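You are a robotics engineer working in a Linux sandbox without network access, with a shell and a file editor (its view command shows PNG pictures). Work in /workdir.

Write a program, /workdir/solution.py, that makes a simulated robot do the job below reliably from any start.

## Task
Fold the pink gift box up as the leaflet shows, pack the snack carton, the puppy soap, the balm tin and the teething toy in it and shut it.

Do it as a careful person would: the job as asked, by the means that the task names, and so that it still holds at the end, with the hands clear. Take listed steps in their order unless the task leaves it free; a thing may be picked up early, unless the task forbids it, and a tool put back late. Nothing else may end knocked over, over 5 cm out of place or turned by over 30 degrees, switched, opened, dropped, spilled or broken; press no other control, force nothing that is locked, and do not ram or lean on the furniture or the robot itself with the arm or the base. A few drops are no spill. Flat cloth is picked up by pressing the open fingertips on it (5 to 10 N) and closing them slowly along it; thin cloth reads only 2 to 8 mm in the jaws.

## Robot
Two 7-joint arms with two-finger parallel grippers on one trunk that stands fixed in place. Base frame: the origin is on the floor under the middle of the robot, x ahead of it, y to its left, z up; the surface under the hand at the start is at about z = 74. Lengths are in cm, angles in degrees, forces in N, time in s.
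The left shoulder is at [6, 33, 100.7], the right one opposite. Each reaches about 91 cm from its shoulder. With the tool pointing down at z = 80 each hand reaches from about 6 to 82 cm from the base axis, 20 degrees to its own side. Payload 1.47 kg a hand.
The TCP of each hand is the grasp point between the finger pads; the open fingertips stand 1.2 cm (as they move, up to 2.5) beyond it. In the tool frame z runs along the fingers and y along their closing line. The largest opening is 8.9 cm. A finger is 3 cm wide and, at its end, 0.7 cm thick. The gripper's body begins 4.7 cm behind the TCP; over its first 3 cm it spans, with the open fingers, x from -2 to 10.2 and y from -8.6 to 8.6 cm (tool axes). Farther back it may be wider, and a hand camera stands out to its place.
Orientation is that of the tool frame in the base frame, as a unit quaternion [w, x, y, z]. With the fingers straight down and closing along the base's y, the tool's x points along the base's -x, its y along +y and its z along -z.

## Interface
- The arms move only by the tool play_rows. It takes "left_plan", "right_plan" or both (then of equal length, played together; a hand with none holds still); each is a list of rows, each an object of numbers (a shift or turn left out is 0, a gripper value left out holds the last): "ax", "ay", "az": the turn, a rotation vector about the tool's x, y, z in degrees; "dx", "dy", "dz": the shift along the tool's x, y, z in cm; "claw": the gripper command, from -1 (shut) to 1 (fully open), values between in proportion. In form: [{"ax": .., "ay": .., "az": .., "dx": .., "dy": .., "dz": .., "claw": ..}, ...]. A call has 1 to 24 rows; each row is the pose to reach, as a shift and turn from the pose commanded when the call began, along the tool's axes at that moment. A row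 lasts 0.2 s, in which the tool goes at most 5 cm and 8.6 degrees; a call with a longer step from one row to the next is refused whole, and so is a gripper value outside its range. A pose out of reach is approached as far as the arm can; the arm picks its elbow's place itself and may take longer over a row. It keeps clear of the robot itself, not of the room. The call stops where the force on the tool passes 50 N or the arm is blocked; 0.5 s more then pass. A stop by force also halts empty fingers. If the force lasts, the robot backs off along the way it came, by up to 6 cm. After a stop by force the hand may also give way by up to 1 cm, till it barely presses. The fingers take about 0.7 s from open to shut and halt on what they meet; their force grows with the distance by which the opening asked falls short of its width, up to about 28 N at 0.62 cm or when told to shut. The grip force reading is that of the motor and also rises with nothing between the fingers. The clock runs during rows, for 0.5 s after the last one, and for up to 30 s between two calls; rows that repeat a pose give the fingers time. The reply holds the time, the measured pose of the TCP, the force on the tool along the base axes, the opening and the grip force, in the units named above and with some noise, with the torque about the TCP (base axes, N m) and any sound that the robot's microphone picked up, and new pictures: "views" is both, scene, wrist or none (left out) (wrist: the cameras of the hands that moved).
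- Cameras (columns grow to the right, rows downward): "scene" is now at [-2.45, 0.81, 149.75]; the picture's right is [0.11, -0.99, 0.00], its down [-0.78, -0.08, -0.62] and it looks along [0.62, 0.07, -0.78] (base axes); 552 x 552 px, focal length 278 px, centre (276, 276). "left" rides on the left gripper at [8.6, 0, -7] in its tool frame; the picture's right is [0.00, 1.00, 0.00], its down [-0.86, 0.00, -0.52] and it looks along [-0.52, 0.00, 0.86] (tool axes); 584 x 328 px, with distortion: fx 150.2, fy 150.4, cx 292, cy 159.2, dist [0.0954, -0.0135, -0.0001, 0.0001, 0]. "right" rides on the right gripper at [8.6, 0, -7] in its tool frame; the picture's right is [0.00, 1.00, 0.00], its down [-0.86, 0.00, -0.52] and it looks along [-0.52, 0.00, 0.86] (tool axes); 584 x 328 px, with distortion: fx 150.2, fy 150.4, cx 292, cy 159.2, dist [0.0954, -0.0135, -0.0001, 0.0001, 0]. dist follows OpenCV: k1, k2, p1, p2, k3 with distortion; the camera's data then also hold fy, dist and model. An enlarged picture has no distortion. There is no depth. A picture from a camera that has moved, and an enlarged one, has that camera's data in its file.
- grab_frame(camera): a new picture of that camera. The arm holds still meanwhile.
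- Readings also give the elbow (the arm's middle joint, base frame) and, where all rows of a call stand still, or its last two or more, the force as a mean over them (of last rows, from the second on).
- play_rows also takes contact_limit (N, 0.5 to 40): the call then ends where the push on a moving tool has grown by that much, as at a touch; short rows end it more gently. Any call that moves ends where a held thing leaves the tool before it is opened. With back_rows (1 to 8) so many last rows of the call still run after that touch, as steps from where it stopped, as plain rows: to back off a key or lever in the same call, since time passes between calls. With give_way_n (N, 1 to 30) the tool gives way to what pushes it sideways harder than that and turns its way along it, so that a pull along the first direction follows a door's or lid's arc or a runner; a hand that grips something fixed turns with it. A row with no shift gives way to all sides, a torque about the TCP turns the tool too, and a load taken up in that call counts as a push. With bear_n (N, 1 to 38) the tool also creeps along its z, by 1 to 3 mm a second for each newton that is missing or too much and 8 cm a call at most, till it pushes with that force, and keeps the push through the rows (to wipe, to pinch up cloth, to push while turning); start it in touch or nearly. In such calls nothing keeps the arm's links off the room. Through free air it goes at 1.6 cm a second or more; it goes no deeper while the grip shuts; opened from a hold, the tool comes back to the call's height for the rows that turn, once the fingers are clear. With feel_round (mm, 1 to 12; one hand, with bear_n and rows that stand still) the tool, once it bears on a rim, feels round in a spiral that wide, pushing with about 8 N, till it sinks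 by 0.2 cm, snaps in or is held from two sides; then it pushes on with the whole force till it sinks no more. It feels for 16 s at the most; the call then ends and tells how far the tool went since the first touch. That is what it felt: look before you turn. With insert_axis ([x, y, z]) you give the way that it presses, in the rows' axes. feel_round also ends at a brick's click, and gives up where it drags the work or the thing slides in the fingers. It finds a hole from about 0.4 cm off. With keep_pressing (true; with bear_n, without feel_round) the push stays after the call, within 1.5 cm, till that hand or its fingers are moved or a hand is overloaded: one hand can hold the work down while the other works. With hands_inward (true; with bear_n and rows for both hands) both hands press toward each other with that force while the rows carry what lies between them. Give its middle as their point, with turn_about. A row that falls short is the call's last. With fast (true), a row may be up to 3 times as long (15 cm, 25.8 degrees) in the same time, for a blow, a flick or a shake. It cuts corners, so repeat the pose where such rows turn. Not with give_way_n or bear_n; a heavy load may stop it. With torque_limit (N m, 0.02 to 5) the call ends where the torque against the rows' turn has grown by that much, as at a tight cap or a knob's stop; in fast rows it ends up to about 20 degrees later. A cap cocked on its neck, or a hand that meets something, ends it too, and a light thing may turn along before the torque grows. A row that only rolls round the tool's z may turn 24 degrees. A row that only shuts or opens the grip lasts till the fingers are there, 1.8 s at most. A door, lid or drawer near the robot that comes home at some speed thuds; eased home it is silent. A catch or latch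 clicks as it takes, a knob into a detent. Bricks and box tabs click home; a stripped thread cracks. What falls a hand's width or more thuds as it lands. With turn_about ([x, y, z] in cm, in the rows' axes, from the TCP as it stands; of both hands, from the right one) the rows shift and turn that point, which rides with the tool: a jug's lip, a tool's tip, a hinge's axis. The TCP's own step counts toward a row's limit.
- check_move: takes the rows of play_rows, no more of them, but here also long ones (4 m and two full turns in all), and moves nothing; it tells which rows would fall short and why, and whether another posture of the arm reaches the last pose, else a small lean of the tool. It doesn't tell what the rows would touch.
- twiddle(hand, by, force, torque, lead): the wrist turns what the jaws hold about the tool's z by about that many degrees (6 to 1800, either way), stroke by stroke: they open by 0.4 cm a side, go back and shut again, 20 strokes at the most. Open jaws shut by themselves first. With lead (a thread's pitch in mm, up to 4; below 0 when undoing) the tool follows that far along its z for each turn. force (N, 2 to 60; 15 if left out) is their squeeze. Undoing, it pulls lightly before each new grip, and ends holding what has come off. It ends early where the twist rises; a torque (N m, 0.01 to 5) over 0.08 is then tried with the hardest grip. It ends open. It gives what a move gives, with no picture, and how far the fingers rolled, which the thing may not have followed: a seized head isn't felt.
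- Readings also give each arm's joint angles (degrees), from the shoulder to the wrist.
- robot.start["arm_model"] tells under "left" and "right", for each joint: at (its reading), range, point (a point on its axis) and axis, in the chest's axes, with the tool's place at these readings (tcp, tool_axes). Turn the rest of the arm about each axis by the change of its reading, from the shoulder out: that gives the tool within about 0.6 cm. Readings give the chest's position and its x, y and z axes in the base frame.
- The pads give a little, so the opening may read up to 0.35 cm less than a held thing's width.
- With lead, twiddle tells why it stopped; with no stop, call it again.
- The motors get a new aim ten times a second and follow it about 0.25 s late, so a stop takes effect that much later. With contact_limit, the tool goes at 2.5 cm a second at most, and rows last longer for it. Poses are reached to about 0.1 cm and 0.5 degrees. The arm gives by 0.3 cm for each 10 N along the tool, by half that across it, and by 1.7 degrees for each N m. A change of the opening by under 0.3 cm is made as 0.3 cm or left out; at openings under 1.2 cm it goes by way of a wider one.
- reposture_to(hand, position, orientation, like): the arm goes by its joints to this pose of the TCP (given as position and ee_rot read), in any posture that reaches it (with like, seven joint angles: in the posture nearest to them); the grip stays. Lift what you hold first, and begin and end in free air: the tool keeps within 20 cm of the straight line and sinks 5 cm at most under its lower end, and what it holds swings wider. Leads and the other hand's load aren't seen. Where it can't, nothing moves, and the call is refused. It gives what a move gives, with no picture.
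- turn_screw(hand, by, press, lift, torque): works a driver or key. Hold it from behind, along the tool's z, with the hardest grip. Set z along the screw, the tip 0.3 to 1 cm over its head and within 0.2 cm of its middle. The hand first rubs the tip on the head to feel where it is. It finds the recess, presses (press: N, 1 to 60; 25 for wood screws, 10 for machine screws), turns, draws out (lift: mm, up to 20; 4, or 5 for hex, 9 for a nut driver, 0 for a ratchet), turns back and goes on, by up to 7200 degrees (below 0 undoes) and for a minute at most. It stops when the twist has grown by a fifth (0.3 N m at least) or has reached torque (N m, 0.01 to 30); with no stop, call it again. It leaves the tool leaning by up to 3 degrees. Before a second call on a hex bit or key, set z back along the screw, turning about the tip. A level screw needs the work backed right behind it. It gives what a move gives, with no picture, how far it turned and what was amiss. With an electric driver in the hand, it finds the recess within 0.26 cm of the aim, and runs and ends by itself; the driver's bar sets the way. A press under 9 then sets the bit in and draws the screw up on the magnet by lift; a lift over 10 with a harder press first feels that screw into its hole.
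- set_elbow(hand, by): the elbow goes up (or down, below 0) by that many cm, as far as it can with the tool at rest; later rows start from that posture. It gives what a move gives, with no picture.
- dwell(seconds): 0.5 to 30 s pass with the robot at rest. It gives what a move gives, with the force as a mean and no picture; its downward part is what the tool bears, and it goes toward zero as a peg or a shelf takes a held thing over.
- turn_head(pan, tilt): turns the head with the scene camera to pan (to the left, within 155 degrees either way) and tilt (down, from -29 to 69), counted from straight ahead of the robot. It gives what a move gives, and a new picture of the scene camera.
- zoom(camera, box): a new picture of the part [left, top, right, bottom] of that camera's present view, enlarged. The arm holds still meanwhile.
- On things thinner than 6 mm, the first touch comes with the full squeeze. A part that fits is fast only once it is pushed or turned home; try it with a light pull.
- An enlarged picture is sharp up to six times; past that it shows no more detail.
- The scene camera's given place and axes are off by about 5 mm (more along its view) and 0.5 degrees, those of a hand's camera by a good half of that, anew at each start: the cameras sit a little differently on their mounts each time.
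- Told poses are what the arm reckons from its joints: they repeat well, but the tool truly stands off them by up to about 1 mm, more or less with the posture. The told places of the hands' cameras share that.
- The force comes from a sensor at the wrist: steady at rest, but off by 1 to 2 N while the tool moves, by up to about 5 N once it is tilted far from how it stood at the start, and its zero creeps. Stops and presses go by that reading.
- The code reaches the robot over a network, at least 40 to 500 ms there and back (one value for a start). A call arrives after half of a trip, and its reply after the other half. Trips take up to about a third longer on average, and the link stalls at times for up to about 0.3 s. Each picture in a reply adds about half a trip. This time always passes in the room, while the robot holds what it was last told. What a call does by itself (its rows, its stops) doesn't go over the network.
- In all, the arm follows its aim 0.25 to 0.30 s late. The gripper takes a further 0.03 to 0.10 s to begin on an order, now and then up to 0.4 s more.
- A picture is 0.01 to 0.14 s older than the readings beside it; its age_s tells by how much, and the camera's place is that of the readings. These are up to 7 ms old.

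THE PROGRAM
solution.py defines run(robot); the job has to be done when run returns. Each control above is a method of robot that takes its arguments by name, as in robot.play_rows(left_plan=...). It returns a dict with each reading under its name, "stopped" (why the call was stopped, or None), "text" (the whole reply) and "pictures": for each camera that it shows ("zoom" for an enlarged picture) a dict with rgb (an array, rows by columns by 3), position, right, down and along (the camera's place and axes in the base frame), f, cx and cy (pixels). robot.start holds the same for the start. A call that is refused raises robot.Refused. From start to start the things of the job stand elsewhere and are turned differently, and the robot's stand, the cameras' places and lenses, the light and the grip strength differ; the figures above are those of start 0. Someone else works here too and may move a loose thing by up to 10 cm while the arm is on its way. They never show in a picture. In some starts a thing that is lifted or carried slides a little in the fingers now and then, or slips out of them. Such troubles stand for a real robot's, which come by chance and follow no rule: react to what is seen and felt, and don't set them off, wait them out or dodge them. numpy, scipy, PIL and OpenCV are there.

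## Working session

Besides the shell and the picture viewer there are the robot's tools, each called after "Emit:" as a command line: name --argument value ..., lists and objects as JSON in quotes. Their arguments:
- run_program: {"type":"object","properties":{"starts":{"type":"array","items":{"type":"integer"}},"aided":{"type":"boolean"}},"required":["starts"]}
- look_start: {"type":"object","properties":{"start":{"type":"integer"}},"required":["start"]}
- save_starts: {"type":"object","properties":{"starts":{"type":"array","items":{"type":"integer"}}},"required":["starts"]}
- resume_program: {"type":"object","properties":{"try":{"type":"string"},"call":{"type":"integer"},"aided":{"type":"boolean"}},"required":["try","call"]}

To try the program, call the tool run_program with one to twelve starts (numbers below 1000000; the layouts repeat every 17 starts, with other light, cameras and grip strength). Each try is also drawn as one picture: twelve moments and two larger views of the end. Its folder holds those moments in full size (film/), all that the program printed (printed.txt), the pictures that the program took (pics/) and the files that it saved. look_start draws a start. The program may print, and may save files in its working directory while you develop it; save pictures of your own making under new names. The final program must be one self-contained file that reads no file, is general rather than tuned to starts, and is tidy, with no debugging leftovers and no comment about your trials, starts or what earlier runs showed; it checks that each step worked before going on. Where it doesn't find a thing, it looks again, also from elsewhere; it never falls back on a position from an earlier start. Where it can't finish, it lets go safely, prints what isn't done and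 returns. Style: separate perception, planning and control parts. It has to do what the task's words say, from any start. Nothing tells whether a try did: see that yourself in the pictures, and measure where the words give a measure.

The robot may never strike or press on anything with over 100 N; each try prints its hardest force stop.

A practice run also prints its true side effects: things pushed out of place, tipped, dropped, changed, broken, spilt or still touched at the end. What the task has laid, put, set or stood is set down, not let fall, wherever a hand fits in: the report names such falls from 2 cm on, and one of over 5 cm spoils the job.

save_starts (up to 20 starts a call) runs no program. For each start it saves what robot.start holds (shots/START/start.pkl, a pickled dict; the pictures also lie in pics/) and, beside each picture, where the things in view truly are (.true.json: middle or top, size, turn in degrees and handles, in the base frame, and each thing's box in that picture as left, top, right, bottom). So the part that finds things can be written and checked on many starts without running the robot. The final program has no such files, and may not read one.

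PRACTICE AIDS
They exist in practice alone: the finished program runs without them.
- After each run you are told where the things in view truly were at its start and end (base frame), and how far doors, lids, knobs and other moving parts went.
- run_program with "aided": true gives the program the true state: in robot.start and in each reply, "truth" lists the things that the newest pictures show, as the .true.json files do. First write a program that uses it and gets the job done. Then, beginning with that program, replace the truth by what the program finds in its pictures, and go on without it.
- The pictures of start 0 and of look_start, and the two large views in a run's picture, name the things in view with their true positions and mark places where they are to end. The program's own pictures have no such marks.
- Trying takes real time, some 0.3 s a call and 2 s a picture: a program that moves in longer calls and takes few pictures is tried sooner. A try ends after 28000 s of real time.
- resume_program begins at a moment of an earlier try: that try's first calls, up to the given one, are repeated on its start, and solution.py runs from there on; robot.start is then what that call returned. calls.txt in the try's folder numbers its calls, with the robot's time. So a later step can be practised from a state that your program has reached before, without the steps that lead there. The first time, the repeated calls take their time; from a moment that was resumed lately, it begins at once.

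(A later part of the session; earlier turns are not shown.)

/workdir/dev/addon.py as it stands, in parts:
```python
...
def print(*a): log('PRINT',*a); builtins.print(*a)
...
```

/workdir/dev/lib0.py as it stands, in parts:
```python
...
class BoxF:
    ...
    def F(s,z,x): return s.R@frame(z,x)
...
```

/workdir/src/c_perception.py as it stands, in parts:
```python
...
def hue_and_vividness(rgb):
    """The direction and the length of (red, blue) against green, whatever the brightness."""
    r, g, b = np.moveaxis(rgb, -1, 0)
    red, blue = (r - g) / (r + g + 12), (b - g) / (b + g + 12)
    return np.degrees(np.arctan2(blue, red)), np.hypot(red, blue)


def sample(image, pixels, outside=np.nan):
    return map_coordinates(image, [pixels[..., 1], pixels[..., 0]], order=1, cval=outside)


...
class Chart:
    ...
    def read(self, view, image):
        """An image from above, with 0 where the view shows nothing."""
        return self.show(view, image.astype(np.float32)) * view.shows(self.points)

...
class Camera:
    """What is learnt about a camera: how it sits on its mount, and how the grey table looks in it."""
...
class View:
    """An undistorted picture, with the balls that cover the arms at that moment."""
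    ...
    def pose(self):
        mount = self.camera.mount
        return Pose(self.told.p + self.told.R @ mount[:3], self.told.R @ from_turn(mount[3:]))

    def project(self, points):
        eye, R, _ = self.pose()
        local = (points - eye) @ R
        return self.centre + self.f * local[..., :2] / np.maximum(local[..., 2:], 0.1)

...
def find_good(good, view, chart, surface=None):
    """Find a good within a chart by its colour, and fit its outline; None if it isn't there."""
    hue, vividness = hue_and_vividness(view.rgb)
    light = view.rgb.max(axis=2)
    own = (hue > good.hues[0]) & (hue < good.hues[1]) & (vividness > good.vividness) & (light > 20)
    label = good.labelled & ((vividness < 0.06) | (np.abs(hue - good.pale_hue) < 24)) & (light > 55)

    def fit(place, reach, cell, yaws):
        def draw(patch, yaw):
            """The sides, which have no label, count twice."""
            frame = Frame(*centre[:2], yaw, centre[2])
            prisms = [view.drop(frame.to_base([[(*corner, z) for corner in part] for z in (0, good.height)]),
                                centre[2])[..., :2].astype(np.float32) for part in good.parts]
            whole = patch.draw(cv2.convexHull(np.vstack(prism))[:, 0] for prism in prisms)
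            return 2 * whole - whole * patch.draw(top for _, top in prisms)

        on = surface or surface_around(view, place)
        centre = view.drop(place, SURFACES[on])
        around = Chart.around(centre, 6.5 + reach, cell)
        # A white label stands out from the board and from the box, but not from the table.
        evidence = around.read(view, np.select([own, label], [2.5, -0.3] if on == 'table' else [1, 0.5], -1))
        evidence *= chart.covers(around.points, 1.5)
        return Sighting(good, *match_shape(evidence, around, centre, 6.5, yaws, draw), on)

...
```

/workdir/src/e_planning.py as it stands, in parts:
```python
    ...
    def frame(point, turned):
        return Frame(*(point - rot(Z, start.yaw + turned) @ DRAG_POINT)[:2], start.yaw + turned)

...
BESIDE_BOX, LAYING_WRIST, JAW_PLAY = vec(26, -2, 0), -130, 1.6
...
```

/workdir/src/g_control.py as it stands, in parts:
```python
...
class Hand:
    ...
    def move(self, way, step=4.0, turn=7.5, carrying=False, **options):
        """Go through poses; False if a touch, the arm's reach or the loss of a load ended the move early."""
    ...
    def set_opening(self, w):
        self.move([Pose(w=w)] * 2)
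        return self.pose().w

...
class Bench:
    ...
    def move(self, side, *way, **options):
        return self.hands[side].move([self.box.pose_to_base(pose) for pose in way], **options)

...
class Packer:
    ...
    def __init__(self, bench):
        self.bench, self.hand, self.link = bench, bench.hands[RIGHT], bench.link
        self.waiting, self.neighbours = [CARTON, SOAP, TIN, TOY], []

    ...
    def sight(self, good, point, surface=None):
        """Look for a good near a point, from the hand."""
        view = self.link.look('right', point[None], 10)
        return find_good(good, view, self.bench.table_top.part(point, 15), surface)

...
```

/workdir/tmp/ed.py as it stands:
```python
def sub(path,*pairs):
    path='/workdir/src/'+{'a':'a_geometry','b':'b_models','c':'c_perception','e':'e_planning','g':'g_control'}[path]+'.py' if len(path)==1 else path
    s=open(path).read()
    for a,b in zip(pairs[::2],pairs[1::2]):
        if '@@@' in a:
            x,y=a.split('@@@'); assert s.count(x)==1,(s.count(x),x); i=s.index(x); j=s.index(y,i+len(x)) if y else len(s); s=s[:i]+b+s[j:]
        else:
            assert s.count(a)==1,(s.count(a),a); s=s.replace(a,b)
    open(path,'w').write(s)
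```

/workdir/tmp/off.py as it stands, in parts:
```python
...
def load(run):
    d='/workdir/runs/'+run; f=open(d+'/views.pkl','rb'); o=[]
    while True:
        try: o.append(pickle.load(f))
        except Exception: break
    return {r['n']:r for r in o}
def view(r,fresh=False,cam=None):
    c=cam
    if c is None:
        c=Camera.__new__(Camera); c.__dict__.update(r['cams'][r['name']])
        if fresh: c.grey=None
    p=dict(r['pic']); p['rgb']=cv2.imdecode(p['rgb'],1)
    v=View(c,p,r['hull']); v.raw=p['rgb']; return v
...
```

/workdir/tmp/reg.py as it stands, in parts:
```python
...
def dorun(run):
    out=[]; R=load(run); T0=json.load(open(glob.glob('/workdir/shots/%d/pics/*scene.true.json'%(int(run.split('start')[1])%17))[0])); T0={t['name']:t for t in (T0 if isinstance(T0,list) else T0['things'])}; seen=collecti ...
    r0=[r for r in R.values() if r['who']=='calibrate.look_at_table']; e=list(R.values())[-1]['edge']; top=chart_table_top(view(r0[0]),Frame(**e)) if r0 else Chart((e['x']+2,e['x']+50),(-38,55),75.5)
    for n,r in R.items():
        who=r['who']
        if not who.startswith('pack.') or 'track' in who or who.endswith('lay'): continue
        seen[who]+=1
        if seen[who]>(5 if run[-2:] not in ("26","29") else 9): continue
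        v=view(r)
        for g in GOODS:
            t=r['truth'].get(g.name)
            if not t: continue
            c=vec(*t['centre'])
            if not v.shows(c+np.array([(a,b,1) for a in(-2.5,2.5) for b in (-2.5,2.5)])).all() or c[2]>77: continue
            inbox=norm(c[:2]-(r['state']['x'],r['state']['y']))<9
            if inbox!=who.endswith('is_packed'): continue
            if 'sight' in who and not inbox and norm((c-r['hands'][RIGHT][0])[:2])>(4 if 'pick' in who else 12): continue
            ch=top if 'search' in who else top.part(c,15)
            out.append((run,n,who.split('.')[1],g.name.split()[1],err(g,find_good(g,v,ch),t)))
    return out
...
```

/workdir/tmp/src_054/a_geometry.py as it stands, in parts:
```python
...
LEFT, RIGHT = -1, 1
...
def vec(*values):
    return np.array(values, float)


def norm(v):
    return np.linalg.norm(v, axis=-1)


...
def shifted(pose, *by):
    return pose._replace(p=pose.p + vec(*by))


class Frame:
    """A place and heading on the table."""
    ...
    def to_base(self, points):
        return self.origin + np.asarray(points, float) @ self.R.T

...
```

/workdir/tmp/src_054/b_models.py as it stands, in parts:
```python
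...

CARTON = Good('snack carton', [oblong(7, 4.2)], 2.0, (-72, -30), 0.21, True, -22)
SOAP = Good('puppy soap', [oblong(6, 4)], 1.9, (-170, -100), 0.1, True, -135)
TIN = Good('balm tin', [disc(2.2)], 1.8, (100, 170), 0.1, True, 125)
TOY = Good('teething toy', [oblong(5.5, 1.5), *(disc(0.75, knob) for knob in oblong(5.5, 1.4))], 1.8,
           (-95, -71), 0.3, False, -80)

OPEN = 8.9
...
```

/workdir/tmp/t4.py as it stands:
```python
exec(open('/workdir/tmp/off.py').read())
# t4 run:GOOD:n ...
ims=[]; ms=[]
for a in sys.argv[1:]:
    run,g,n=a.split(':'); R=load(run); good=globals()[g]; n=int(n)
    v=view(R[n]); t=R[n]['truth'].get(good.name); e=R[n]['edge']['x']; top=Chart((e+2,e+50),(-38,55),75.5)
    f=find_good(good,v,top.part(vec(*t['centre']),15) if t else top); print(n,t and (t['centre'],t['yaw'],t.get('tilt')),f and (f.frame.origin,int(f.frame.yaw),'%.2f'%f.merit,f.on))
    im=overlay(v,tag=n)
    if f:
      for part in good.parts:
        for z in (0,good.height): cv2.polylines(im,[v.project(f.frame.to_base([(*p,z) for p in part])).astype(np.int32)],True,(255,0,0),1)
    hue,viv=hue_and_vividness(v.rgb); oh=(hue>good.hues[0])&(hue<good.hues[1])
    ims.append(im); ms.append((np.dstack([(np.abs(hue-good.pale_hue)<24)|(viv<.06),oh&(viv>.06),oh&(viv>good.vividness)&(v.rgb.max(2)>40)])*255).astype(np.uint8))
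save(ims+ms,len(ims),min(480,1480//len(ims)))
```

```bash
cd /workdir; sed -i "s/if t else top); print/if t else top,'board' if 'pick' in R[n]['who'] else None); print/" tmp/t4.py; python3 tmp/t4.py 056_start43:CARTON:227 056_start49:CARTON:249 056_start35:CARTON:246; tmp/lg 056_start63 | sed -n '/^25[0-9]/,/^27[0-9]/p' | cut -c1-120; tmp/dt 056_start63 '^25[4-9]'; tmp/dt 056_start34 '^30[0-5]'; tmp/lg 056_start43 | grep '^218'; grep -h '^21[5-9]' runs/056_start43/detail.txt
```

```text
227 ([72.5, -17.7, 75.8], -155.0, 0) (array([ 70.72, -18.63,  74.8 ]), 21, '0.62', 'board')
249 ([76.2, -12.9, 75.8], -86.0, 0) (array([74.4 , -7.21, 74.8 ]), 162, '0.90', 'board')
246 ([74.3, -18.3, 75.8], -79.0, 0) (array([ 74.18, -17.25,  74.8 ]), 100, '0.71', 'board')
251 pack.approach.sight soap board [27.13 10.26] e [ 0.13 -0.08] -2
254 pack.pick.sight soap board [27.11 10.34] e [ 0.21 -0.06] -2
260 pack.search soap table [26.53 -0.12] e [ 0.15 -0.  ] -2
260 pack.search tin board [39.38 16.69] e [ 0.27 -0.08] -58
260 pack.search toy board [43.19 22.99] e [ 0.14 -0.13] 2
262 pack.approach.sight soap table [26.51 -0.24] e [0.03 0.01] -2
265 pack.pick.sight soap table [26.22 -0.21] e [0.06 0.3 ] 0
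269 pack.lay -7.1 -0.0 -0.4 e(-0.04 0.02 -0.4) 0.99 Lfe=95/90
272 pack.lay row 4 (right hand): TOUCH
255 pack.pick R F-0,-0,0 w6.00 
256 pack.lay R F-0,1,-1 w6.00 
257 pack.lay.carry R F-0,1,0 w5.64 
258 pack.search R F0,1,-0 w5.64 
259 pack.search R F-0,1,-0 w8.84 
300 pack.lay R F-1,-0,-0 w7.00 
301 pack.lay.carry R F0,1,1 w7.00 
302 pack.lay.carry R F-1,0,-1 w7.00 
303 pack.lay.carry R F-1,0,-0 w6.68 
304 pack.search R F-1,-0,-0 w6.68 
305 pack.search R F-1,-0,-0 w8.87 
218 pack.search right hand out of reach, approached as far as the arm can: row 4 (row 4: the arm is stretched; short by 3.1 cm and 0.0 degre
215 pack.pick R F1,1,-1 w5.76 |21,65,-17,47,13,81,-16
217 pack.pick R F1,0,-1 w5.76 |21,65,-17,47,13,81,-16
218 pack.search R F1,1,-0 w5.76 |17,66,-14,23,10,101,-14
219 pack.search R F1,0,-1 w8.88 |37,-16,-9,138,-23,36,-120
```

View /workdir/tmp/a.png

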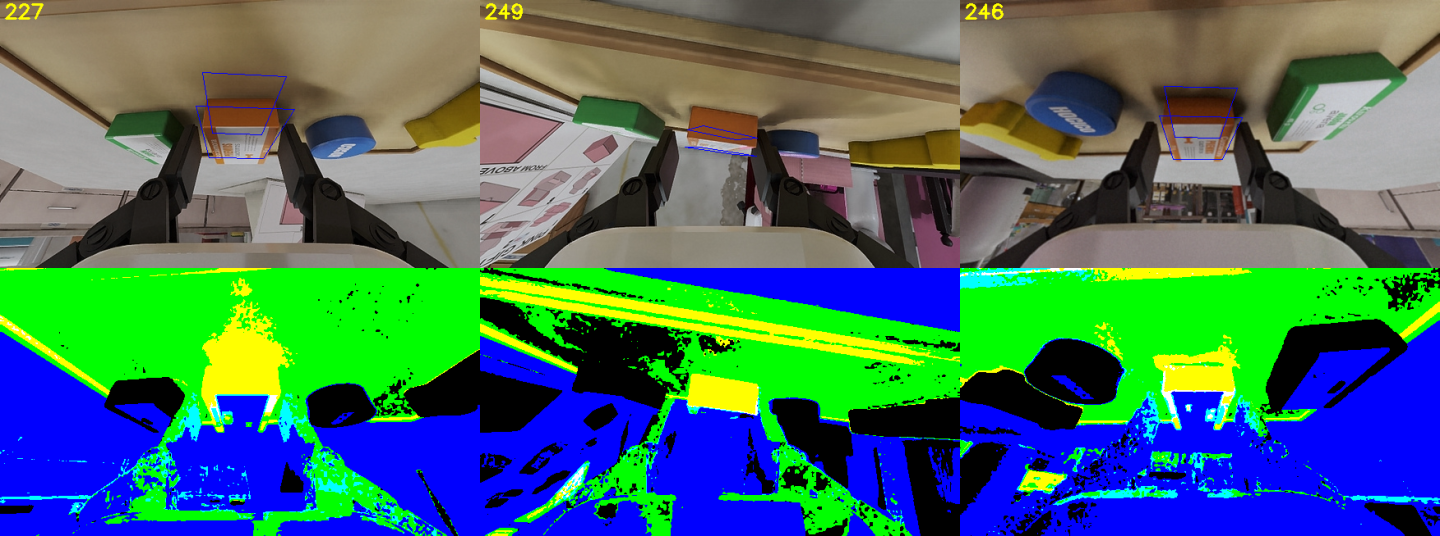

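```bash
cd /workdir; cat > tmp/t10.py <<'E'
exec(open('/workdir/tmp/off.py').read())
# light vs vividness histogram of carton pixels (sides, top) and of its surroundings
H={k:np.zeros((6,8)) for k in('side','top','out')}
for d in sorted(glob.glob('/workdir/runs/05[36]_*')):
    R=load(d.split('/')[-1]); k=0
    for n,r in R.items():
        if not r['who'].endswith(('approach.sight','pick.sight')): continue
        t=r['truth']['snack carton']; c=vec(*t['centre'])
        if norm((c-r['hands'][RIGHT][0])[:2])>5 or k>2: continue
        k+=1; v=view(r); F=Frame(*c[:2],t['yaw'],c[2]-1); P=[v.project(F.to_base([(*p,z) for p in CARTON.parts[0]])).astype(np.int32) for z in (0,2)]
        m=lambda p: cv2.fillPoly(np.zeros(v.rgb.shape[:2],np.uint8),[cv2.convexHull(p)],1); K=np.ones((7,7),np.uint8)
        whole,top=m(np.vstack(P)),m(P[1]); hue,viv=hue_and_vividness(v.rgb); L=v.rgb.max(2); ok=(hue>-72)&(hue<-30)&(L>20)
        for name,mask in (('side',cv2.erode(whole-top*whole,K)),('top',cv2.erode(top,K)),('out',cv2.dilate(whole,K,iterations=12)-cv2.dilate(whole,K,iterations=2))):
            s=(mask>0)&ok; H[name]+=np.histogram2d(L[s],viv[s],[[20,45,70,95,120,150,400],[.17,.21,.25,.29,.33,.37,.42,.5,2]])[0]/whole.sum()
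for k,h in H.items(): print(k); print((h*10).round().astype(int))
E
python3 tmp/t10.py
```

```text
side
[[ 0  0  0  0  0  0  0  0]
 [ 0  0  0  0  0  0  1  5]
 [ 0  0  0  0  0  0  4 19]
 [ 0  0  0  0  0  0  5 33]
 [ 0  0  0  0  0  0  3 18]
 [ 0  0  0  0  0  0  0  4]]
top
[[ 0  0  0  0  0  0  0  0]
 [ 0  0  0  0  0  0  0  0]
 [ 0  0  0  0  0  0  0  0]
 [ 1  0  0  0  0  0  0  0]
 [ 2  2  1  1  1  1  2  4]
 [ 7  5  4  3  2  3  5 13]]
out
[[ 5  2  1  0  0  0  0  0]
 [ 6  5  2  1  1  0  0  0]
 [21  7  2  1  0  0  0  0]
 [46  3  0  0  0  0  0  0]
 [87  2  0  0  0  0  0  0]
 [10  0  0  0  0  0  0  0]]
```

```bash
cd /workdir; sed -i "s/if inbox!=who.endswith('is_packed')/if inbox!=('is_packed' in who)/" tmp/reg.py; python3 tmp/reg.py 053 056 > tmp/d1.txt; python3 - <<'E'
exec(open('/workdir/tmp/ed.py').read())
sub('c','''    own = (hue > good.hues[0]) & (hue < good.hues[1]) & (vividness > good.vividness) & (light > 20)
''','''    vivid = vividness > good.vividness * np.interp(light, [70, 130], [1.7, 1])  # Shade deepens any colour.
    own = (hue > good.hues[0]) & (hue < good.hues[1]) & vivid & (light > 20)
''')
E
python3 tmp/reg.py 053 056 > tmp/d2.txt; grep BAD tmp/d1.txt; echo; grep BAD tmp/d2.txt; paste <(grep -v BAD tmp/d1.txt) <(grep -v BAD tmp/d2.txt | cut -d' ' -f3-); python3 tmp/reg.py 048 s | grep -E 'BAD|scene|right'
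```

```text
BAD 053_start32 243 search soap 1.1 7 board 0.58
BAD 053_start33 291 is_packed tin 1.0 0 box 0.60
BAD 053_start41 258 is_packed carton 1.0 1 box 0.54
BAD 053_start41 278 is_packed carton 1.1 1 box 0.54
BAD 053_start46 234 is_packed carton 1.0 1 box 0.53
BAD 053_start46 316 is_packed carton 1.0 1 box 0.54
BAD 056_start34 223 search tin 1.1 0 board 0.67
BAD 056_start34 325 is_packed toy 1.0 13 box 0.44
BAD 056_start35 246 pick carton 1.1 1 board 0.71
BAD 056_start49 249 pick carton 6.0 68 board 0.90
BAD 056_start49 254 search soap 1.0 4 board 0.64
BAD 056_start49 261 pick carton 5.0 82 board 0.89
BAD 056_start49 266 search soap 1.1 4 board 0.63

BAD 053_start20 293 is_packed soap 1.1 2 box 0.50
BAD 053_start32 243 search soap 1.1 7 board 0.58
BAD 053_start33 291 is_packed soap 1.1 0 box 0.44
BAD 053_start33 291 is_packed tin 1.0 0 box 0.59
BAD 053_start41 258 is_packed carton 1.0 1 box 0.54
BAD 053_start41 278 is_packed carton 1.1 1 box 0.54
BAD 053_start46 234 is_packed carton 1.0 1 box 0.53
BAD 053_start46 316 is_packed carton 1.0 1 box 0.54
BAD 053_start46 316 is_packed soap 1.1 1 box 0.47
BAD 053_start46 349 is_packed soap 1.0 1 box 0.48
BAD 056_start34 223 search tin 1.2 0 board 0.65
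BAD 056_start34 288 is_packed soap 1.1 0 box 0.51
BAD 056_start34 325 is_packed soap 1.0 2 box 0.52
BAD 056_start34 325 is_packed toy 1.2 4 box 0.43
BAD 056_start43 336 is_packed soap 1.0 2 box 0.46
BAD 056_start49 249 pick carton 5.0 82 board 0.93
BAD 056_start49 254 search soap 1.0 4 board 0.64
BAD 056_start49 261 pick carton 5.2 79 board 0.91
BAD 056_start49 266 search soap 1.1 4 board 0.63
BAD 056_start49 361 is_packed soap 1.0 0 box 0.47
approach carton 32 [ 0.15  0.5  -0.65] [ 0.4   1.5  -0.54]	32 [ 0.14  0.5  -0.65] [ 0.26  1.5  -0.54]
approach soap 61 [ 0.16  0.5  -0.68] [ 0.46  4.   -0.63]	61 [ 0.16  0.5  -0.68] [ 0.46  4.   -0.62]
approach tin 44 [ 0.15  0.   -0.8 ] [ 0.49  0.   -0.65]	44 [ 0.17  0.   -0.77] [ 0.56  0.   -0.55]
approach toy 21 [ 0.11  0.5  -0.92] [ 0.27  1.5  -0.89]	21 [ 0.11  0.5  -0.9 ] [ 0.27  1.5  -0.87]
is_packed carton 66 [ 0.74  1.   -0.52] [ 1.    2.5  -0.44]	66 [ 0.74  1.   -0.52] [ 1.    2.5  -0.44]
is_packed soap 51 [ 0.64  2.   -0.51] [ 0.97  8.   -0.44]	43 [ 0.8  2.  -0.5] [ 0.98  9.5  -0.39]
is_packed tin 33 [ 0.8   0.   -0.63] [ 0.99  0.   -0.49]	33 [ 0.8   0.   -0.62] [ 0.99  0.   -0.48]
is_packed toy 16 [ 0.68  1.   -0.57] [ 0.84  2.5  -0.51]	16 [ 0.72  0.5  -0.53] [ 0.89  2.5  -0.48]
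pick carton 9 [ 0.13  0.5  -0.72] [ 0.4   6.5  -0.62]	10 [ 0.13  0.5  -0.71] [ 0.23  5.   -0.61]
pick soap 11 [ 0.1   0.5  -0.76] [ 0.43  2.5  -0.7 ]	11 [ 0.1   0.5  -0.76] [ 0.42  2.5  -0.7 ]
pick tin 1 [ 0.14  0.   -0.76] [ 0.14  0.   -0.76]	1 [ 0.16  0.   -0.71] [ 0.16  0.   -0.71]
pick toy 6 [ 0.14  0.5  -0.81] [ 0.18  1.   -0.78]	6 [ 0.09  0.75 -0.77] [ 0.19  1.5  -0.75]
pull_clear carton 2 [ 0.1   0.75 -0.66] [ 0.11  1.   -0.6 ]	2 [ 0.09  0.75 -0.64] [ 0.13  1.   -0.59]
pull_clear soap 1 [ 0.26  0.   -0.68] [ 0.26  0.   -0.68]	1 [ 0.26  0.   -0.68] [ 0.26  0.   -0.68]
search carton 34 [ 0.13  1.   -0.56] [ 0.24  2.   -0.25]	34 [ 0.14  1.5  -0.55] [ 0.31  2.5  -0.21]
search soap 57 [ 0.35  1.   -0.69] [ 0.98  9.5  -0.58]	57 [ 0.35  1.   -0.69] [ 0.98  9.5  -0.58]
search tin 75 [ 0.35  0.   -0.79] [ 0.86  0.   -0.71]	75 [ 0.37  0.   -0.77] [ 0.86  0.   -0.71]
search toy 91 [ 0.18  0.5  -0.88] [ 0.47  3.   -0.75]	91 [ 0.21  1.   -0.88] [ 0.53  8.5  -0.72]
BAD 048_start18 308 is_packed soap 1.0 3 box 0.46
BAD 048_start18 308 is_packed tin 1.0 0 box 0.64
BAD 048_start26 233 approach carton None
BAD 048_start26 243 approach carton None
BAD 048_start26 255 approach carton None
BAD 100 0 scene soap 2.2 70 board 0.46
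BAD 108 0 scene toy None
BAD 111 0 scene soap 1.8 88 board 0.39
BAD 130 0 scene toy 2.6 1 board 0.67
BAD 131 0 right soap 1.0 25 board 0.24
BAD 139 0 scene tin 2.6 0 board 0.62
BAD /15 0 scene soap 1.9 84 board 0.47
BAD s/6 0 scene soap 0.8 70 board 0.46
right carton 39 [ 0.32  1.5  -0.38] [ 0.92  5.5  -0.32]
right soap 39 [ 0.5   1.5  -0.64] [ 2.28  7.5  -0.52]
right tin 37 [ 0.67  0.   -0.71] [ 1.65  0.   -0.59]
right toy 36 [ 0.44  0.5  -0.8 ] [ 1.17  3.   -0.55]
scene carton 38 [ 0.93  1.5  -0.41] [ 2.48 14.   -0.29]
scene soap 31 [ 0.84  2.   -0.56] [ 2.38  8.   -0.44]
scene tin 44 [ 0.93  0.   -0.65] [ 2.25  0.   -0.25]
scene toy 47 [ 0.77  1.   -0.72] [ 2.02  4.   -0.3 ]
```

```bash
cd /workdir; python3 - <<'E'
exec(open('/workdir/tmp/ed.py').read())
sub('c','''    vivid = vividness > good.vividness * np.interp(light, [70, 130], [1.7, 1])  # Shade deepens any colour.
''','''    vivid = vividness > np.interp(light, [70, 125], good.vividness)
''')
sub('b','''# Goods are prisms over convex parts.@@@Good = namedtuple''','''# Goods are prisms over convex parts. Their colour is a range of hues and a least vividness, in the shade
# and in the light; a labelled one also has white parts, and parts of a pale hue where the light glares.
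''','(-72, -30), 0.21,','(-72, -30), (0.36, 0.2),','(-170, -100), 0.1,','(-170, -100), (0.1, 0.1),','(100, 170), 0.1,','(100, 170), (0.1, 0.1),','(-95, -71), 0.3,','(-95, -71), (0.33, 0.3),')
sub('g','''self.waiting, self.neighbours = [CARTON, SOAP, TIN, TOY], []''','''self.waiting, self.neighbours, self.visited = [CARTON, SOAP, TIN, TOY], [], []''',
'''    def pick(self, found, grip):@@@            w = hand.set_opening(grip.w - 0.35)''','''    def has_moved(self, found):
        """Look between the fingers; but if the good is then seen at the same place from above, trust that."""
        place = found.frame.origin
        if any(norm(place - earlier) < 0.7 for earlier in self.visited):
            return False
        self.visited.append(place)
        now = self.sight(found.good, place + Z, found.on)
        return now is not None and norm(now.frame.origin - place) > 1.5

    def pick(self, found, grip):
        """Grip a good lightly, if it still lies where the fingers come down."""
        hand, wide = self.hand, min(OPEN, grip.w + JAW_PLAY)
        hand.move([shifted(grip, 0, 0, 4)._replace(w=wide)])
        hand.move([grip._replace(w=wide)], step=0.4, contact_limit=4)
        if hand.pose().p[2] < grip.p[2] + 0.7 and not self.has_moved(found):
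''')
E
sed -i "s/who.split('.')\[1\]/who.split('.')[1]/" tmp/reg.py; python3 tmp/reg.py 053 056 | grep -v is_packed | grep -E 'BAD|carton|toy'; for d in runs/056_*; do echo $d; grep -E 'NOFIT|SHORT|REFUSED|out of reach|would meet|blocked|thud' $d/log.txt | grep -v release_front | cut -c1-130; done; grep -h grip runs/056_*/detail.txt | awk '{k=int($3+.5); if($2>1){if(!(k in a)||$2<a[k])a[k]=$2; if($2>b[k])b[k]=$2}} END{for(k in a)print k,a[k],b[k]}'
```

```text
BAD 053_start32 243 search soap 1.1 7 board 0.58
BAD 053_start32 247 approach carton 2.9 3 board 0.35
BAD 053_start32 255 approach carton 2.9 3 board 0.36
BAD 053_start32 263 approach carton 2.8 1 board 0.35
BAD 053_start32 271 approach carton 3.1 1 board 0.38
BAD 053_start32 279 approach carton 2.9 3 board 0.38
BAD 056_start34 223 search tin 1.1 0 board 0.67
BAD 056_start49 249 pick carton 1.4 23 board 0.94
BAD 056_start49 254 search soap 1.0 4 board 0.64
BAD 056_start49 261 pick carton 5.2 79 board 0.91
BAD 056_start49 266 search soap 1.1 4 board 0.63
approach carton 27 [ 0.14  0.5  -0.7 ] [ 0.26  1.5  -0.61]
approach toy 21 [ 0.11  0.5  -0.92] [ 0.27  1.5  -0.89]
pick carton 10 [ 0.14  0.75 -0.72] [ 0.21  5.   -0.62]
pick toy 6 [ 0.16  0.5  -0.81] [ 0.18  1.   -0.78]
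pull_clear carton 2 [ 0.08  0.75 -0.65] [ 0.11  1.   -0.6 ]
search carton 34 [ 0.13  1.5  -0.57] [ 0.29  3.5  -0.26]
search toy 91 [ 0.18  0.5  -0.88] [ 0.47  4.5  -0.75]
runs/056_start34
51 start_back_wall right SHORT 2.2 cm 1 deg [ 36.  37.  14. 106.  24.  22. 115.]
79 set_front_wall right SHORT 1.2 cm 1 deg [ 41.  32.  18. 110. -62.  39. 109.]
106  left SHORT 1.6 cm 1 deg [ -1.   7.   2. 134.  36.  46.  61.]
176 lock_side left SHORT 1.2 cm 0 deg [ 37. -10. -30. 156. -21.  18.  24.]
207 lock_side right SHORT 1.5 cm 1 deg [ 82.  28. -33. 112.   4.  35.  52.]
runs/056_start35
81 start_back_wall right SHORT 2.2 cm 1 deg [ 33.  44.  13.  93.  21.  28. 113.]
90 set_back_wall left SHORT 1.3 cm 1 deg [-36.  30.  44. 121.   0.  35.   1.]
111 set_front_wall right SHORT 1.3 cm 1 deg [ 41.  37.  13. 103. -59.  36. 100.]
138  left SHORT 1.8 cm 1 deg [  8.  16.  -9. 122.  37.  50.  62.]
194 lock_side left SHORT 1.3 cm 0 deg [ 28.   1. -20. 146.  -4.  18.  11.]
225 lock_side right SHORT 1.7 cm 0 deg [ 69.  33. -25. 103.   3.  37.  48.]
runs/056_start36
47 start_back_wall right SHORT 2.0 cm 1 deg [ 40.  36.  15. 109.  22.  18. 121.]
56 set_back_wall left SHORT 1.3 cm 1 deg [ -3.   7.   8. 143.  36.  34. -27.]
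77 set_front_wall right SHORT 1.3 cm 1 deg [ 70.  31.  -7. 112. -45.  32. 102.]
104  left SHORT 1.4 cm 1 deg [ -0.  -3.  -3. 145.  36.  46.  59.]
191 lock_side right SHORT 1.4 cm 0 deg [ 96.  29. -41. 114.   9.  37.  54.]
runs/056_start40
52 start_back_wall right SHORT 2.0 cm 1 deg [ 38.  33.  15. 113.  26.  18. 116.]
61 set_back_wall left SHORT 1.3 cm 1 deg [  7.   7.   2. 142.  38.  33. -25.]
80 set_front_wall right SHORT 1.4 cm 1 deg [ 43.  29.  20. 116. -64.  39. 113.]
107  left SHORT 1.4 cm 1 deg [  9.  -3.  -8. 145.  36.  44.  63.]
194 lock_side right SHORT 1.4 cm 1 deg [ 95.  25. -42. 119.   6.  34.  54.]
runs/056_start42
49 start_back_wall right SHORT 2.0 cm 1 deg [ 38.  33.  16. 113.  25.  17. 117.]
58 set_back_wall left SHORT 1.2 cm 1 deg [  1.   8.   7. 142.  36.  33. -26.]
104  left SHORT 1.5 cm 0 deg [  4.  -1.  -3. 144.  36.  45.  61.]
160 lock_side left SHORT 1.3 cm 0 deg [ -8. -18.  22. 165.  12.  18.   1.]
191 lock_side right SHORT 1.4 cm 1 deg [ 95.  26. -42. 118.   8.  34.  54.]
runs/056_start43
49 start_back_wall right SHORT 2.0 cm 1 deg [ 37.  33.  16. 114.  26.  17. 116.]
58 set_back_wall left SHORT 1.2 cm 1 deg [  4.   7.   6. 142.  37.  33. -24.]
104  left SHORT 1.4 cm 1 deg [  7.  -2.  -6. 145.  36.  44.  62.]
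191 lock_side right SHORT 1.5 cm 1 deg [ 96.  25. -43. 120.   7.  34.  55.]
218 pack.search right hand out of reach, approached as far as the arm can: row 4 (row 4: the arm is stretched; short by 3.1 cm and
runs/056_start44
60 start_back_wall right SHORT 2.0 cm 1 deg [ 36.  32.  16. 115.  27.  17. 115.]
69 set_back_wall left SHORT 1.3 cm 1 deg [  6.   8.   4. 141.  37.  33. -24.]
115  left SHORT 1.4 cm 0 deg [  6.  -2.  -4. 144.  37.  44.  62.]
171 lock_side left SHORT 1.2 cm 0 deg [ -6. -18.  21. 165.  11.  17.   4.]
202 lock_side right SHORT 1.3 cm 0 deg [ 97.  24. -43. 121.   6.  33.  55.]
runs/056_start49
68 start_back_wall right SHORT 1.9 cm 1 deg [ 37.  33.  16. 113.  26.  18. 115.]
77 set_back_wall left SHORT 1.3 cm 1 deg [ -2.   8.  10. 142.  36.  33. -23.]
125  left SHORT 1.3 cm 0 deg [  1.  -2.   0. 145.  37.  44.  62.]
212 lock_side right SHORT 1.3 cm 1 deg [ 98.  25. -44. 120.   8.  34.  53.]
237 pack.search right hand out of reach, approached as far as the arm can: row 3 (row 3: the arm is stretched; short by 0.9 cm and
251 pack.search right hand out of reach, approached as far as the arm can: row 5 (row 5: the arm is stretched; short by 3.6 cm and
263 pack.search right hand out of reach, approached as far as the arm can: row 5 (row 5: the arm is stretched; short by 3.4 cm and
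runs/056_start56
49 start_back_wall right SHORT 1.9 cm 1 deg [ 37.  33.  16. 114.  27.  17. 115.]
58 set_back_wall left SHORT 1.3 cm 1 deg [  0.   7.   9. 142.  36.  32. -24.]
104  left SHORT 1.4 cm 1 deg [  1.  -3.  -0. 146.  37.  44.  62.]
191 lock_side right SHORT 1.4 cm 1 deg [ 97.  24. -43. 121.   6.  33.  54.]
runs/056_start63
51 start_back_wall right SHORT 2.1 cm 1 deg [ 39.  35.  15. 110.  23.  18. 120.]
60 set_back_wall left SHORT 1.3 cm 0 deg [  5.   7.   0. 142.  37.  35. -28.]
79 set_front_wall right SHORT 1.2 cm 1 deg [ 46.  32.  19. 111. -61.  42. 112.]
106  left SHORT 1.4 cm 1 deg [  9.  -2. -12. 144.  35.  46.  59.]
194 lock_side right SHORT 1.5 cm 1 deg [ 96.  28. -41. 115.   8.  36.  56.]
4 5.1 18.8
6 16.3 19.1
7 8.0 13.9
```

```bash
cd /workdir; sed -e "s/ok=(hue>-72)&(hue<-30)&(L>20)/ok=L>110/; s/np.histogram2d(L\[s\],viv\[s\],\[\[20,45,70,95,120,150,400\],\[.17,.21,.25,.29,.33,.37,.42,.5,2\]\])/np.histogram2d(hue[s],viv[s],[[-80,-70,-62,-54,-46,-38,-20],[.1,.14,.17,.2,.23,.26,.3,.4,2]])/" tmp/t10.py > tmp/t11.py; python3 tmp/t11.py | tail -14; cat > tmp/t12.py <<'E'
exec(open('/workdir/tmp/off.py').read())
o=[]
for d in sorted(glob.glob('/workdir/shots/*')):
    s=pickle.load(open(d+'/start.pkl','rb')); j=json.load(open(d+'/pics/000_scene.true.json')); T={t['name']:t for t in (j if isinstance(j,list) else j['things'])}
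    p=dict(s['pictures']['right']); c=Camera('right',p,[1]*6)
    K=np.array([[p['f'],0,p['cx']-.5],[0,p.get('fy',p['f']),p['cy']-.5],[0,0,1]]); K2=K.copy(); K2[1,1]=p['f']; p['rgb']=cv2.undistort(p['rgb'],K,np.array(p['dist']),None,K2)
    v=View(c,p,[]); t=T['balm tin']; F=Frame(*t['centre'][:2],t['yaw'],74.8); P=v.project(F.to_base([(a,b,0) for a in(5,6,7) for b in(-1,0,1)]))
    col=np.median([sample(v.rgb[...,k],P) for k in range(3)],axis=1); P=v.project(vec(*T['teething toy']['centre'])[None]+.8*Z); c2=np.array([sample(v.rgb[...,k],P)[0] for k in range(3)])
    o.append((*hue_and_vividness(col),col.max(),*hue_and_vividness(c2),c2.max()))
print(np.nanpercentile(o,[0,5,50,95,100],axis=0))
E
python3 tmp/t12.py
```

```text
top
[[ 0  0  0  0  0  0  0  1]
 [ 1  0  0  0  0  0  1 17]
 [ 1  1  1  1  1  1  4  7]
 [ 2  2  2  2  2  2  3  1]
 [ 3  3  3  2  1  1  0  0]
 [ 4  2  1  0  0  0  0  0]]
out
[[ 49  19   9   0   0   0   0   0]
 [ 90 183  89   9   0   0   0   0]
 [  8  15  13   1   0   0   0   0]
 [  1   1   1   0   0   0   0   0]
 [  0   0   0   0   0   0   0   0]
 [  0   0   0   0   0   0   0   0]]
[[-89.92   0.08 160.77 -89.93   0.04  20.05]
 [-73.35   0.09 164.48 -86.49   0.33 148.68]
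 [-70.81   0.12 172.74 -85.3    0.49 181.5 ]
 [-68.09   0.13 176.36 -83.     0.58 190.76]
 [129.91   0.19 179.08  29.14   0.72 193.16]]
```

```bash
cd /workdir; sed -i 's/(0.36, 0.2), True, -22)/(0.36, 0.25), True, -27)/' src/b_models.py; G=CARTON python3 tmp/reg.py 048 052 053 056 s | grep -v 'BAD.*is_packed carton 1\.'; python3 tmp/t9.py 053 056 | head -4
```

```text
BAD 048_start26 233 approach carton None
BAD 048_start26 243 approach carton None
BAD 048_start26 255 approach carton None
BAD 053_start28 225 search carton None
BAD 053_start28 234 search carton None
BAD 056_start49 249 pick carton 5.4 82 board 0.93
BAD 056_start49 261 pick carton 5.2 79 board 0.90
approach carton 57 [ 0.09  0.5  -0.64] [ 0.28  2.   -0.5 ]
is_packed carton 86 [ 0.72  1.   -0.52] [ 0.99  2.5  -0.43]
pick carton 14 [ 0.17  0.75 -0.72] [ 0.32  5.   -0.62]
pull_clear carton 2 [ 0.05  0.75 -0.66] [ 0.05  1.   -0.64]
right carton 39 [ 0.41  1.5  -0.36] [ 1.09 10.5  -0.24]
scene carton 38 [ 0.9   1.5  -0.41] [ 2.35  9.   -0.25]
search carton 43 [ 0.13  1.   -0.55] [ 0.29  4.5  -0.32]
snack carton | False | true | 0.21 box 49#300 | 0.21 box 56#254 | 0.21 box 56#274 | 0.22 box 34#243
      false
snack carton | True | true | 0.43 box 33#231 | 0.44 box 29#227 | 0.45 box 30#230 | 0.45 box 33#251
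      false
```

```bash
cd /workdir; python3 - <<'E'
exec(open('/workdir/tmp/ed.py').read())
sub('c','''    label = good.labelled & ((vividness < 0.06) | (np.abs(hue - good.pale_hue) < 24)) & (light > 55)
''','''    label = good.labelled & ((vividness < 0.06) | (np.abs(hue - good.pale_hue) < 24)) & (light > 55)
    kinds = [own, label & (vividness > 0.1) & (light > 125), label]
''','''np.select([own, label], [2.5, -0.3] if on == 'table' else [1, 0.5], -1)''','''np.select(kinds, [2.5, 2, -0.3] if on == 'table' else [1, 0.5, 0.5], -1)''')
E
python3 tmp/reg.py 048 052 053 056 s | grep -v 'BAD.*is_packed [a-z]* 1\.'; python3 tmp/t9.py 053 056 | grep false; python3 tmp/t4.py 053_start28:CARTON:234
```

```text
BAD 048_start26 233 approach carton None
BAD 048_start26 243 approach carton None
BAD 048_start26 255 approach carton None
BAD 053_start32 243 search soap 1.1 7 board 0.58
BAD 056_start34 223 search tin 1.1 0 board 0.67
BAD 056_start49 249 pick carton 5.4 82 board 0.93
BAD 056_start49 254 search soap 1.0 4 board 0.64
BAD 056_start49 261 pick carton 5.2 79 board 0.90
BAD 056_start49 266 search soap 1.1 4 board 0.63
BAD 100 0 scene soap 2.2 70 board 0.46
BAD 108 0 scene toy None
BAD 111 0 scene soap 1.9 88 board 0.39
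BAD 130 0 scene toy 2.6 1 board 0.67
BAD 131 0 right soap 1.0 25 board 0.24
BAD /15 0 scene soap 1.9 84 board 0.47
BAD s/6 0 scene soap 0.8 70 board 0.46
approach carton 57 [ 0.08  0.5  -0.69] [ 0.28  2.   -0.5 ]
approach soap 73 [ 0.16  1.   -0.68] [ 0.46  4.   -0.62]
approach tin 58 [ 0.14  0.   -0.79] [ 0.49  0.   -0.65]
approach toy 29 [ 0.11  0.5  -0.92] [ 0.27  1.5  -0.89]
is_packed carton 86 [ 0.72  1.   -0.52] [ 0.99  2.5  -0.43]
is_packed soap 66 [ 0.59  3.   -0.51] [ 0.97  8.   -0.44]
is_packed tin 42 [ 0.8   0.   -0.63] [ 0.99  0.   -0.49]
is_packed toy 21 [ 0.67  1.   -0.56] [ 0.84  2.5  -0.51]
pick carton 14 [ 0.16  0.5  -0.72] [ 0.32  5.   -0.62]
pick soap 13 [ 0.1   0.5  -0.76] [ 0.43  2.5  -0.7 ]
pick tin 3 [ 0.14  0.   -0.76] [ 0.29  0.   -0.73]
pick toy 8 [ 0.17  0.5  -0.82] [ 0.33  1.   -0.78]
pull_clear carton 2 [ 0.05  0.75 -0.66] [ 0.05  1.   -0.64]
pull_clear soap 1 [ 0.26  0.   -0.68] [ 0.26  0.   -0.68]
right carton 39 [ 0.41  1.5  -0.36] [ 1.09 10.5  -0.24]
right soap 39 [ 0.5   1.   -0.65] [ 2.28  7.5  -0.52]
right tin 37 [ 0.67  0.   -0.73] [ 1.58  0.   -0.61]
right toy 36 [ 0.43  0.5  -0.8 ] [ 1.17  3.5  -0.55]
scene carton 38 [ 0.9   1.5  -0.41] [ 2.35  9.   -0.25]
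scene soap 31 [ 0.82  2.   -0.56] [ 2.38  8.   -0.44]
scene tin 45 [ 0.93  0.   -0.67] [ 2.46  0.   -0.25]
scene toy 47 [ 0.76  1.   -0.72] [ 1.97  3.5  -0.33]
search carton 45 [ 0.14  1.   -0.55] [ 0.31  4.5  -0.43]
search soap 79 [ 0.25  1.   -0.68] [ 0.98  9.5  -0.58]
search tin 103 [ 0.32  0.   -0.79] [ 0.87  0.   -0.7 ]
search toy 124 [ 0.16  0.5  -0.88] [ 0.47  5.   -0.75]
      false
      false
      false
      false
      false
      false
      false
      false
234 ([46.5, -11.5, 75.0], 3.0, 0) (array([ 46.77, -11.46,  74.  ]), 4, '0.43', 'table')Traceback (most recent call last):
  File "/workdir/tmp/t4.py", line 13, in <module>
    ims.append(im); ms.append((np.dstack([(np.abs(hue-good.pale_hue)<24)|(viv<.06),oh&(viv>.06),oh&(viv>good.vividness)&(v.rgb.max(2)>40)])*255).astype(np.uint8))
                                                                                                    ^^^^^^^^^^^^^^^^^^
ValueError: operands could not be broadcast together with shapes (327,584) (2,) 
```

```bash
cd /workdir; sed -i 's/viv>good.vividness)/viv>good.vividness[1])/' tmp/t4.py; ls runs/056_start34 | head -20; grep -il 'fell\|fall' runs/*/*.txt runs/*/*.json 2>/dev/null | head; grep -H 'left the tool' runs/0[45]*/log.txt | grep -E 'carry|lay|pick' | cut -c1-130; sed -n '298,304p' runs/056_start34/calls.txt | cut -c1-150;  sed -n '226,240p' runs/056_start34/calls.txt | cut -c1-150
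```

```text
calls.txt
clutter.png
detail.txt
film
film.png
log.txt
pics
printed.txt
solution.py
views.pkl
runs/042_start5/log.txt:267 pack.lay.carry stopped in row 7 (right hand): the held thing left the tool
runs/045_start27/log.txt:231 pack.lay.carry stopped in row 1 (right hand): the held thing left the tool
runs/048_start26/log.txt:221 pack.lay.carry stopped in row 12 (right hand): the held thing left the tool
runs/048_start29/log.txt:218 pack.lay.carry stopped in row 20 (right hand): the held thing left the tool
runs/053_start31/log.txt:240 pack.lay.carry stopped in row 10 (right hand): the held thing left the tool
runs/056_start34/log.txt:303 pack.lay.carry stopped in row 6 (right hand): the held thing left the tool
runs/056_start63/log.txt:257 pack.lay.carry stopped in row 9 (right hand): the held thing left the tool
298 740.2 s zoom
299 742.5 s play_rows
300 744.0 s play_rows
301 749.7 s play_rows
302 755.4 s play_rows
303 757.5 s play_rows
304 759.2 s play_rows
226 581.4 s play_rows
227 584.3 s play_rows
228 584.7 s zoom
229 586.6 s play_rows
230 588.1 s play_rows
231 592.0 s play_rows
232 592.4 s zoom
233 596.6 s play_rows
234 602.3 s play_rows
235 604.2 s play_rows
236 607.1 s play_rows
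237 608.8 s play_rows
238 610.1 s play_rows
239 611.6 s play_rows
240 611.9 s zoom
```

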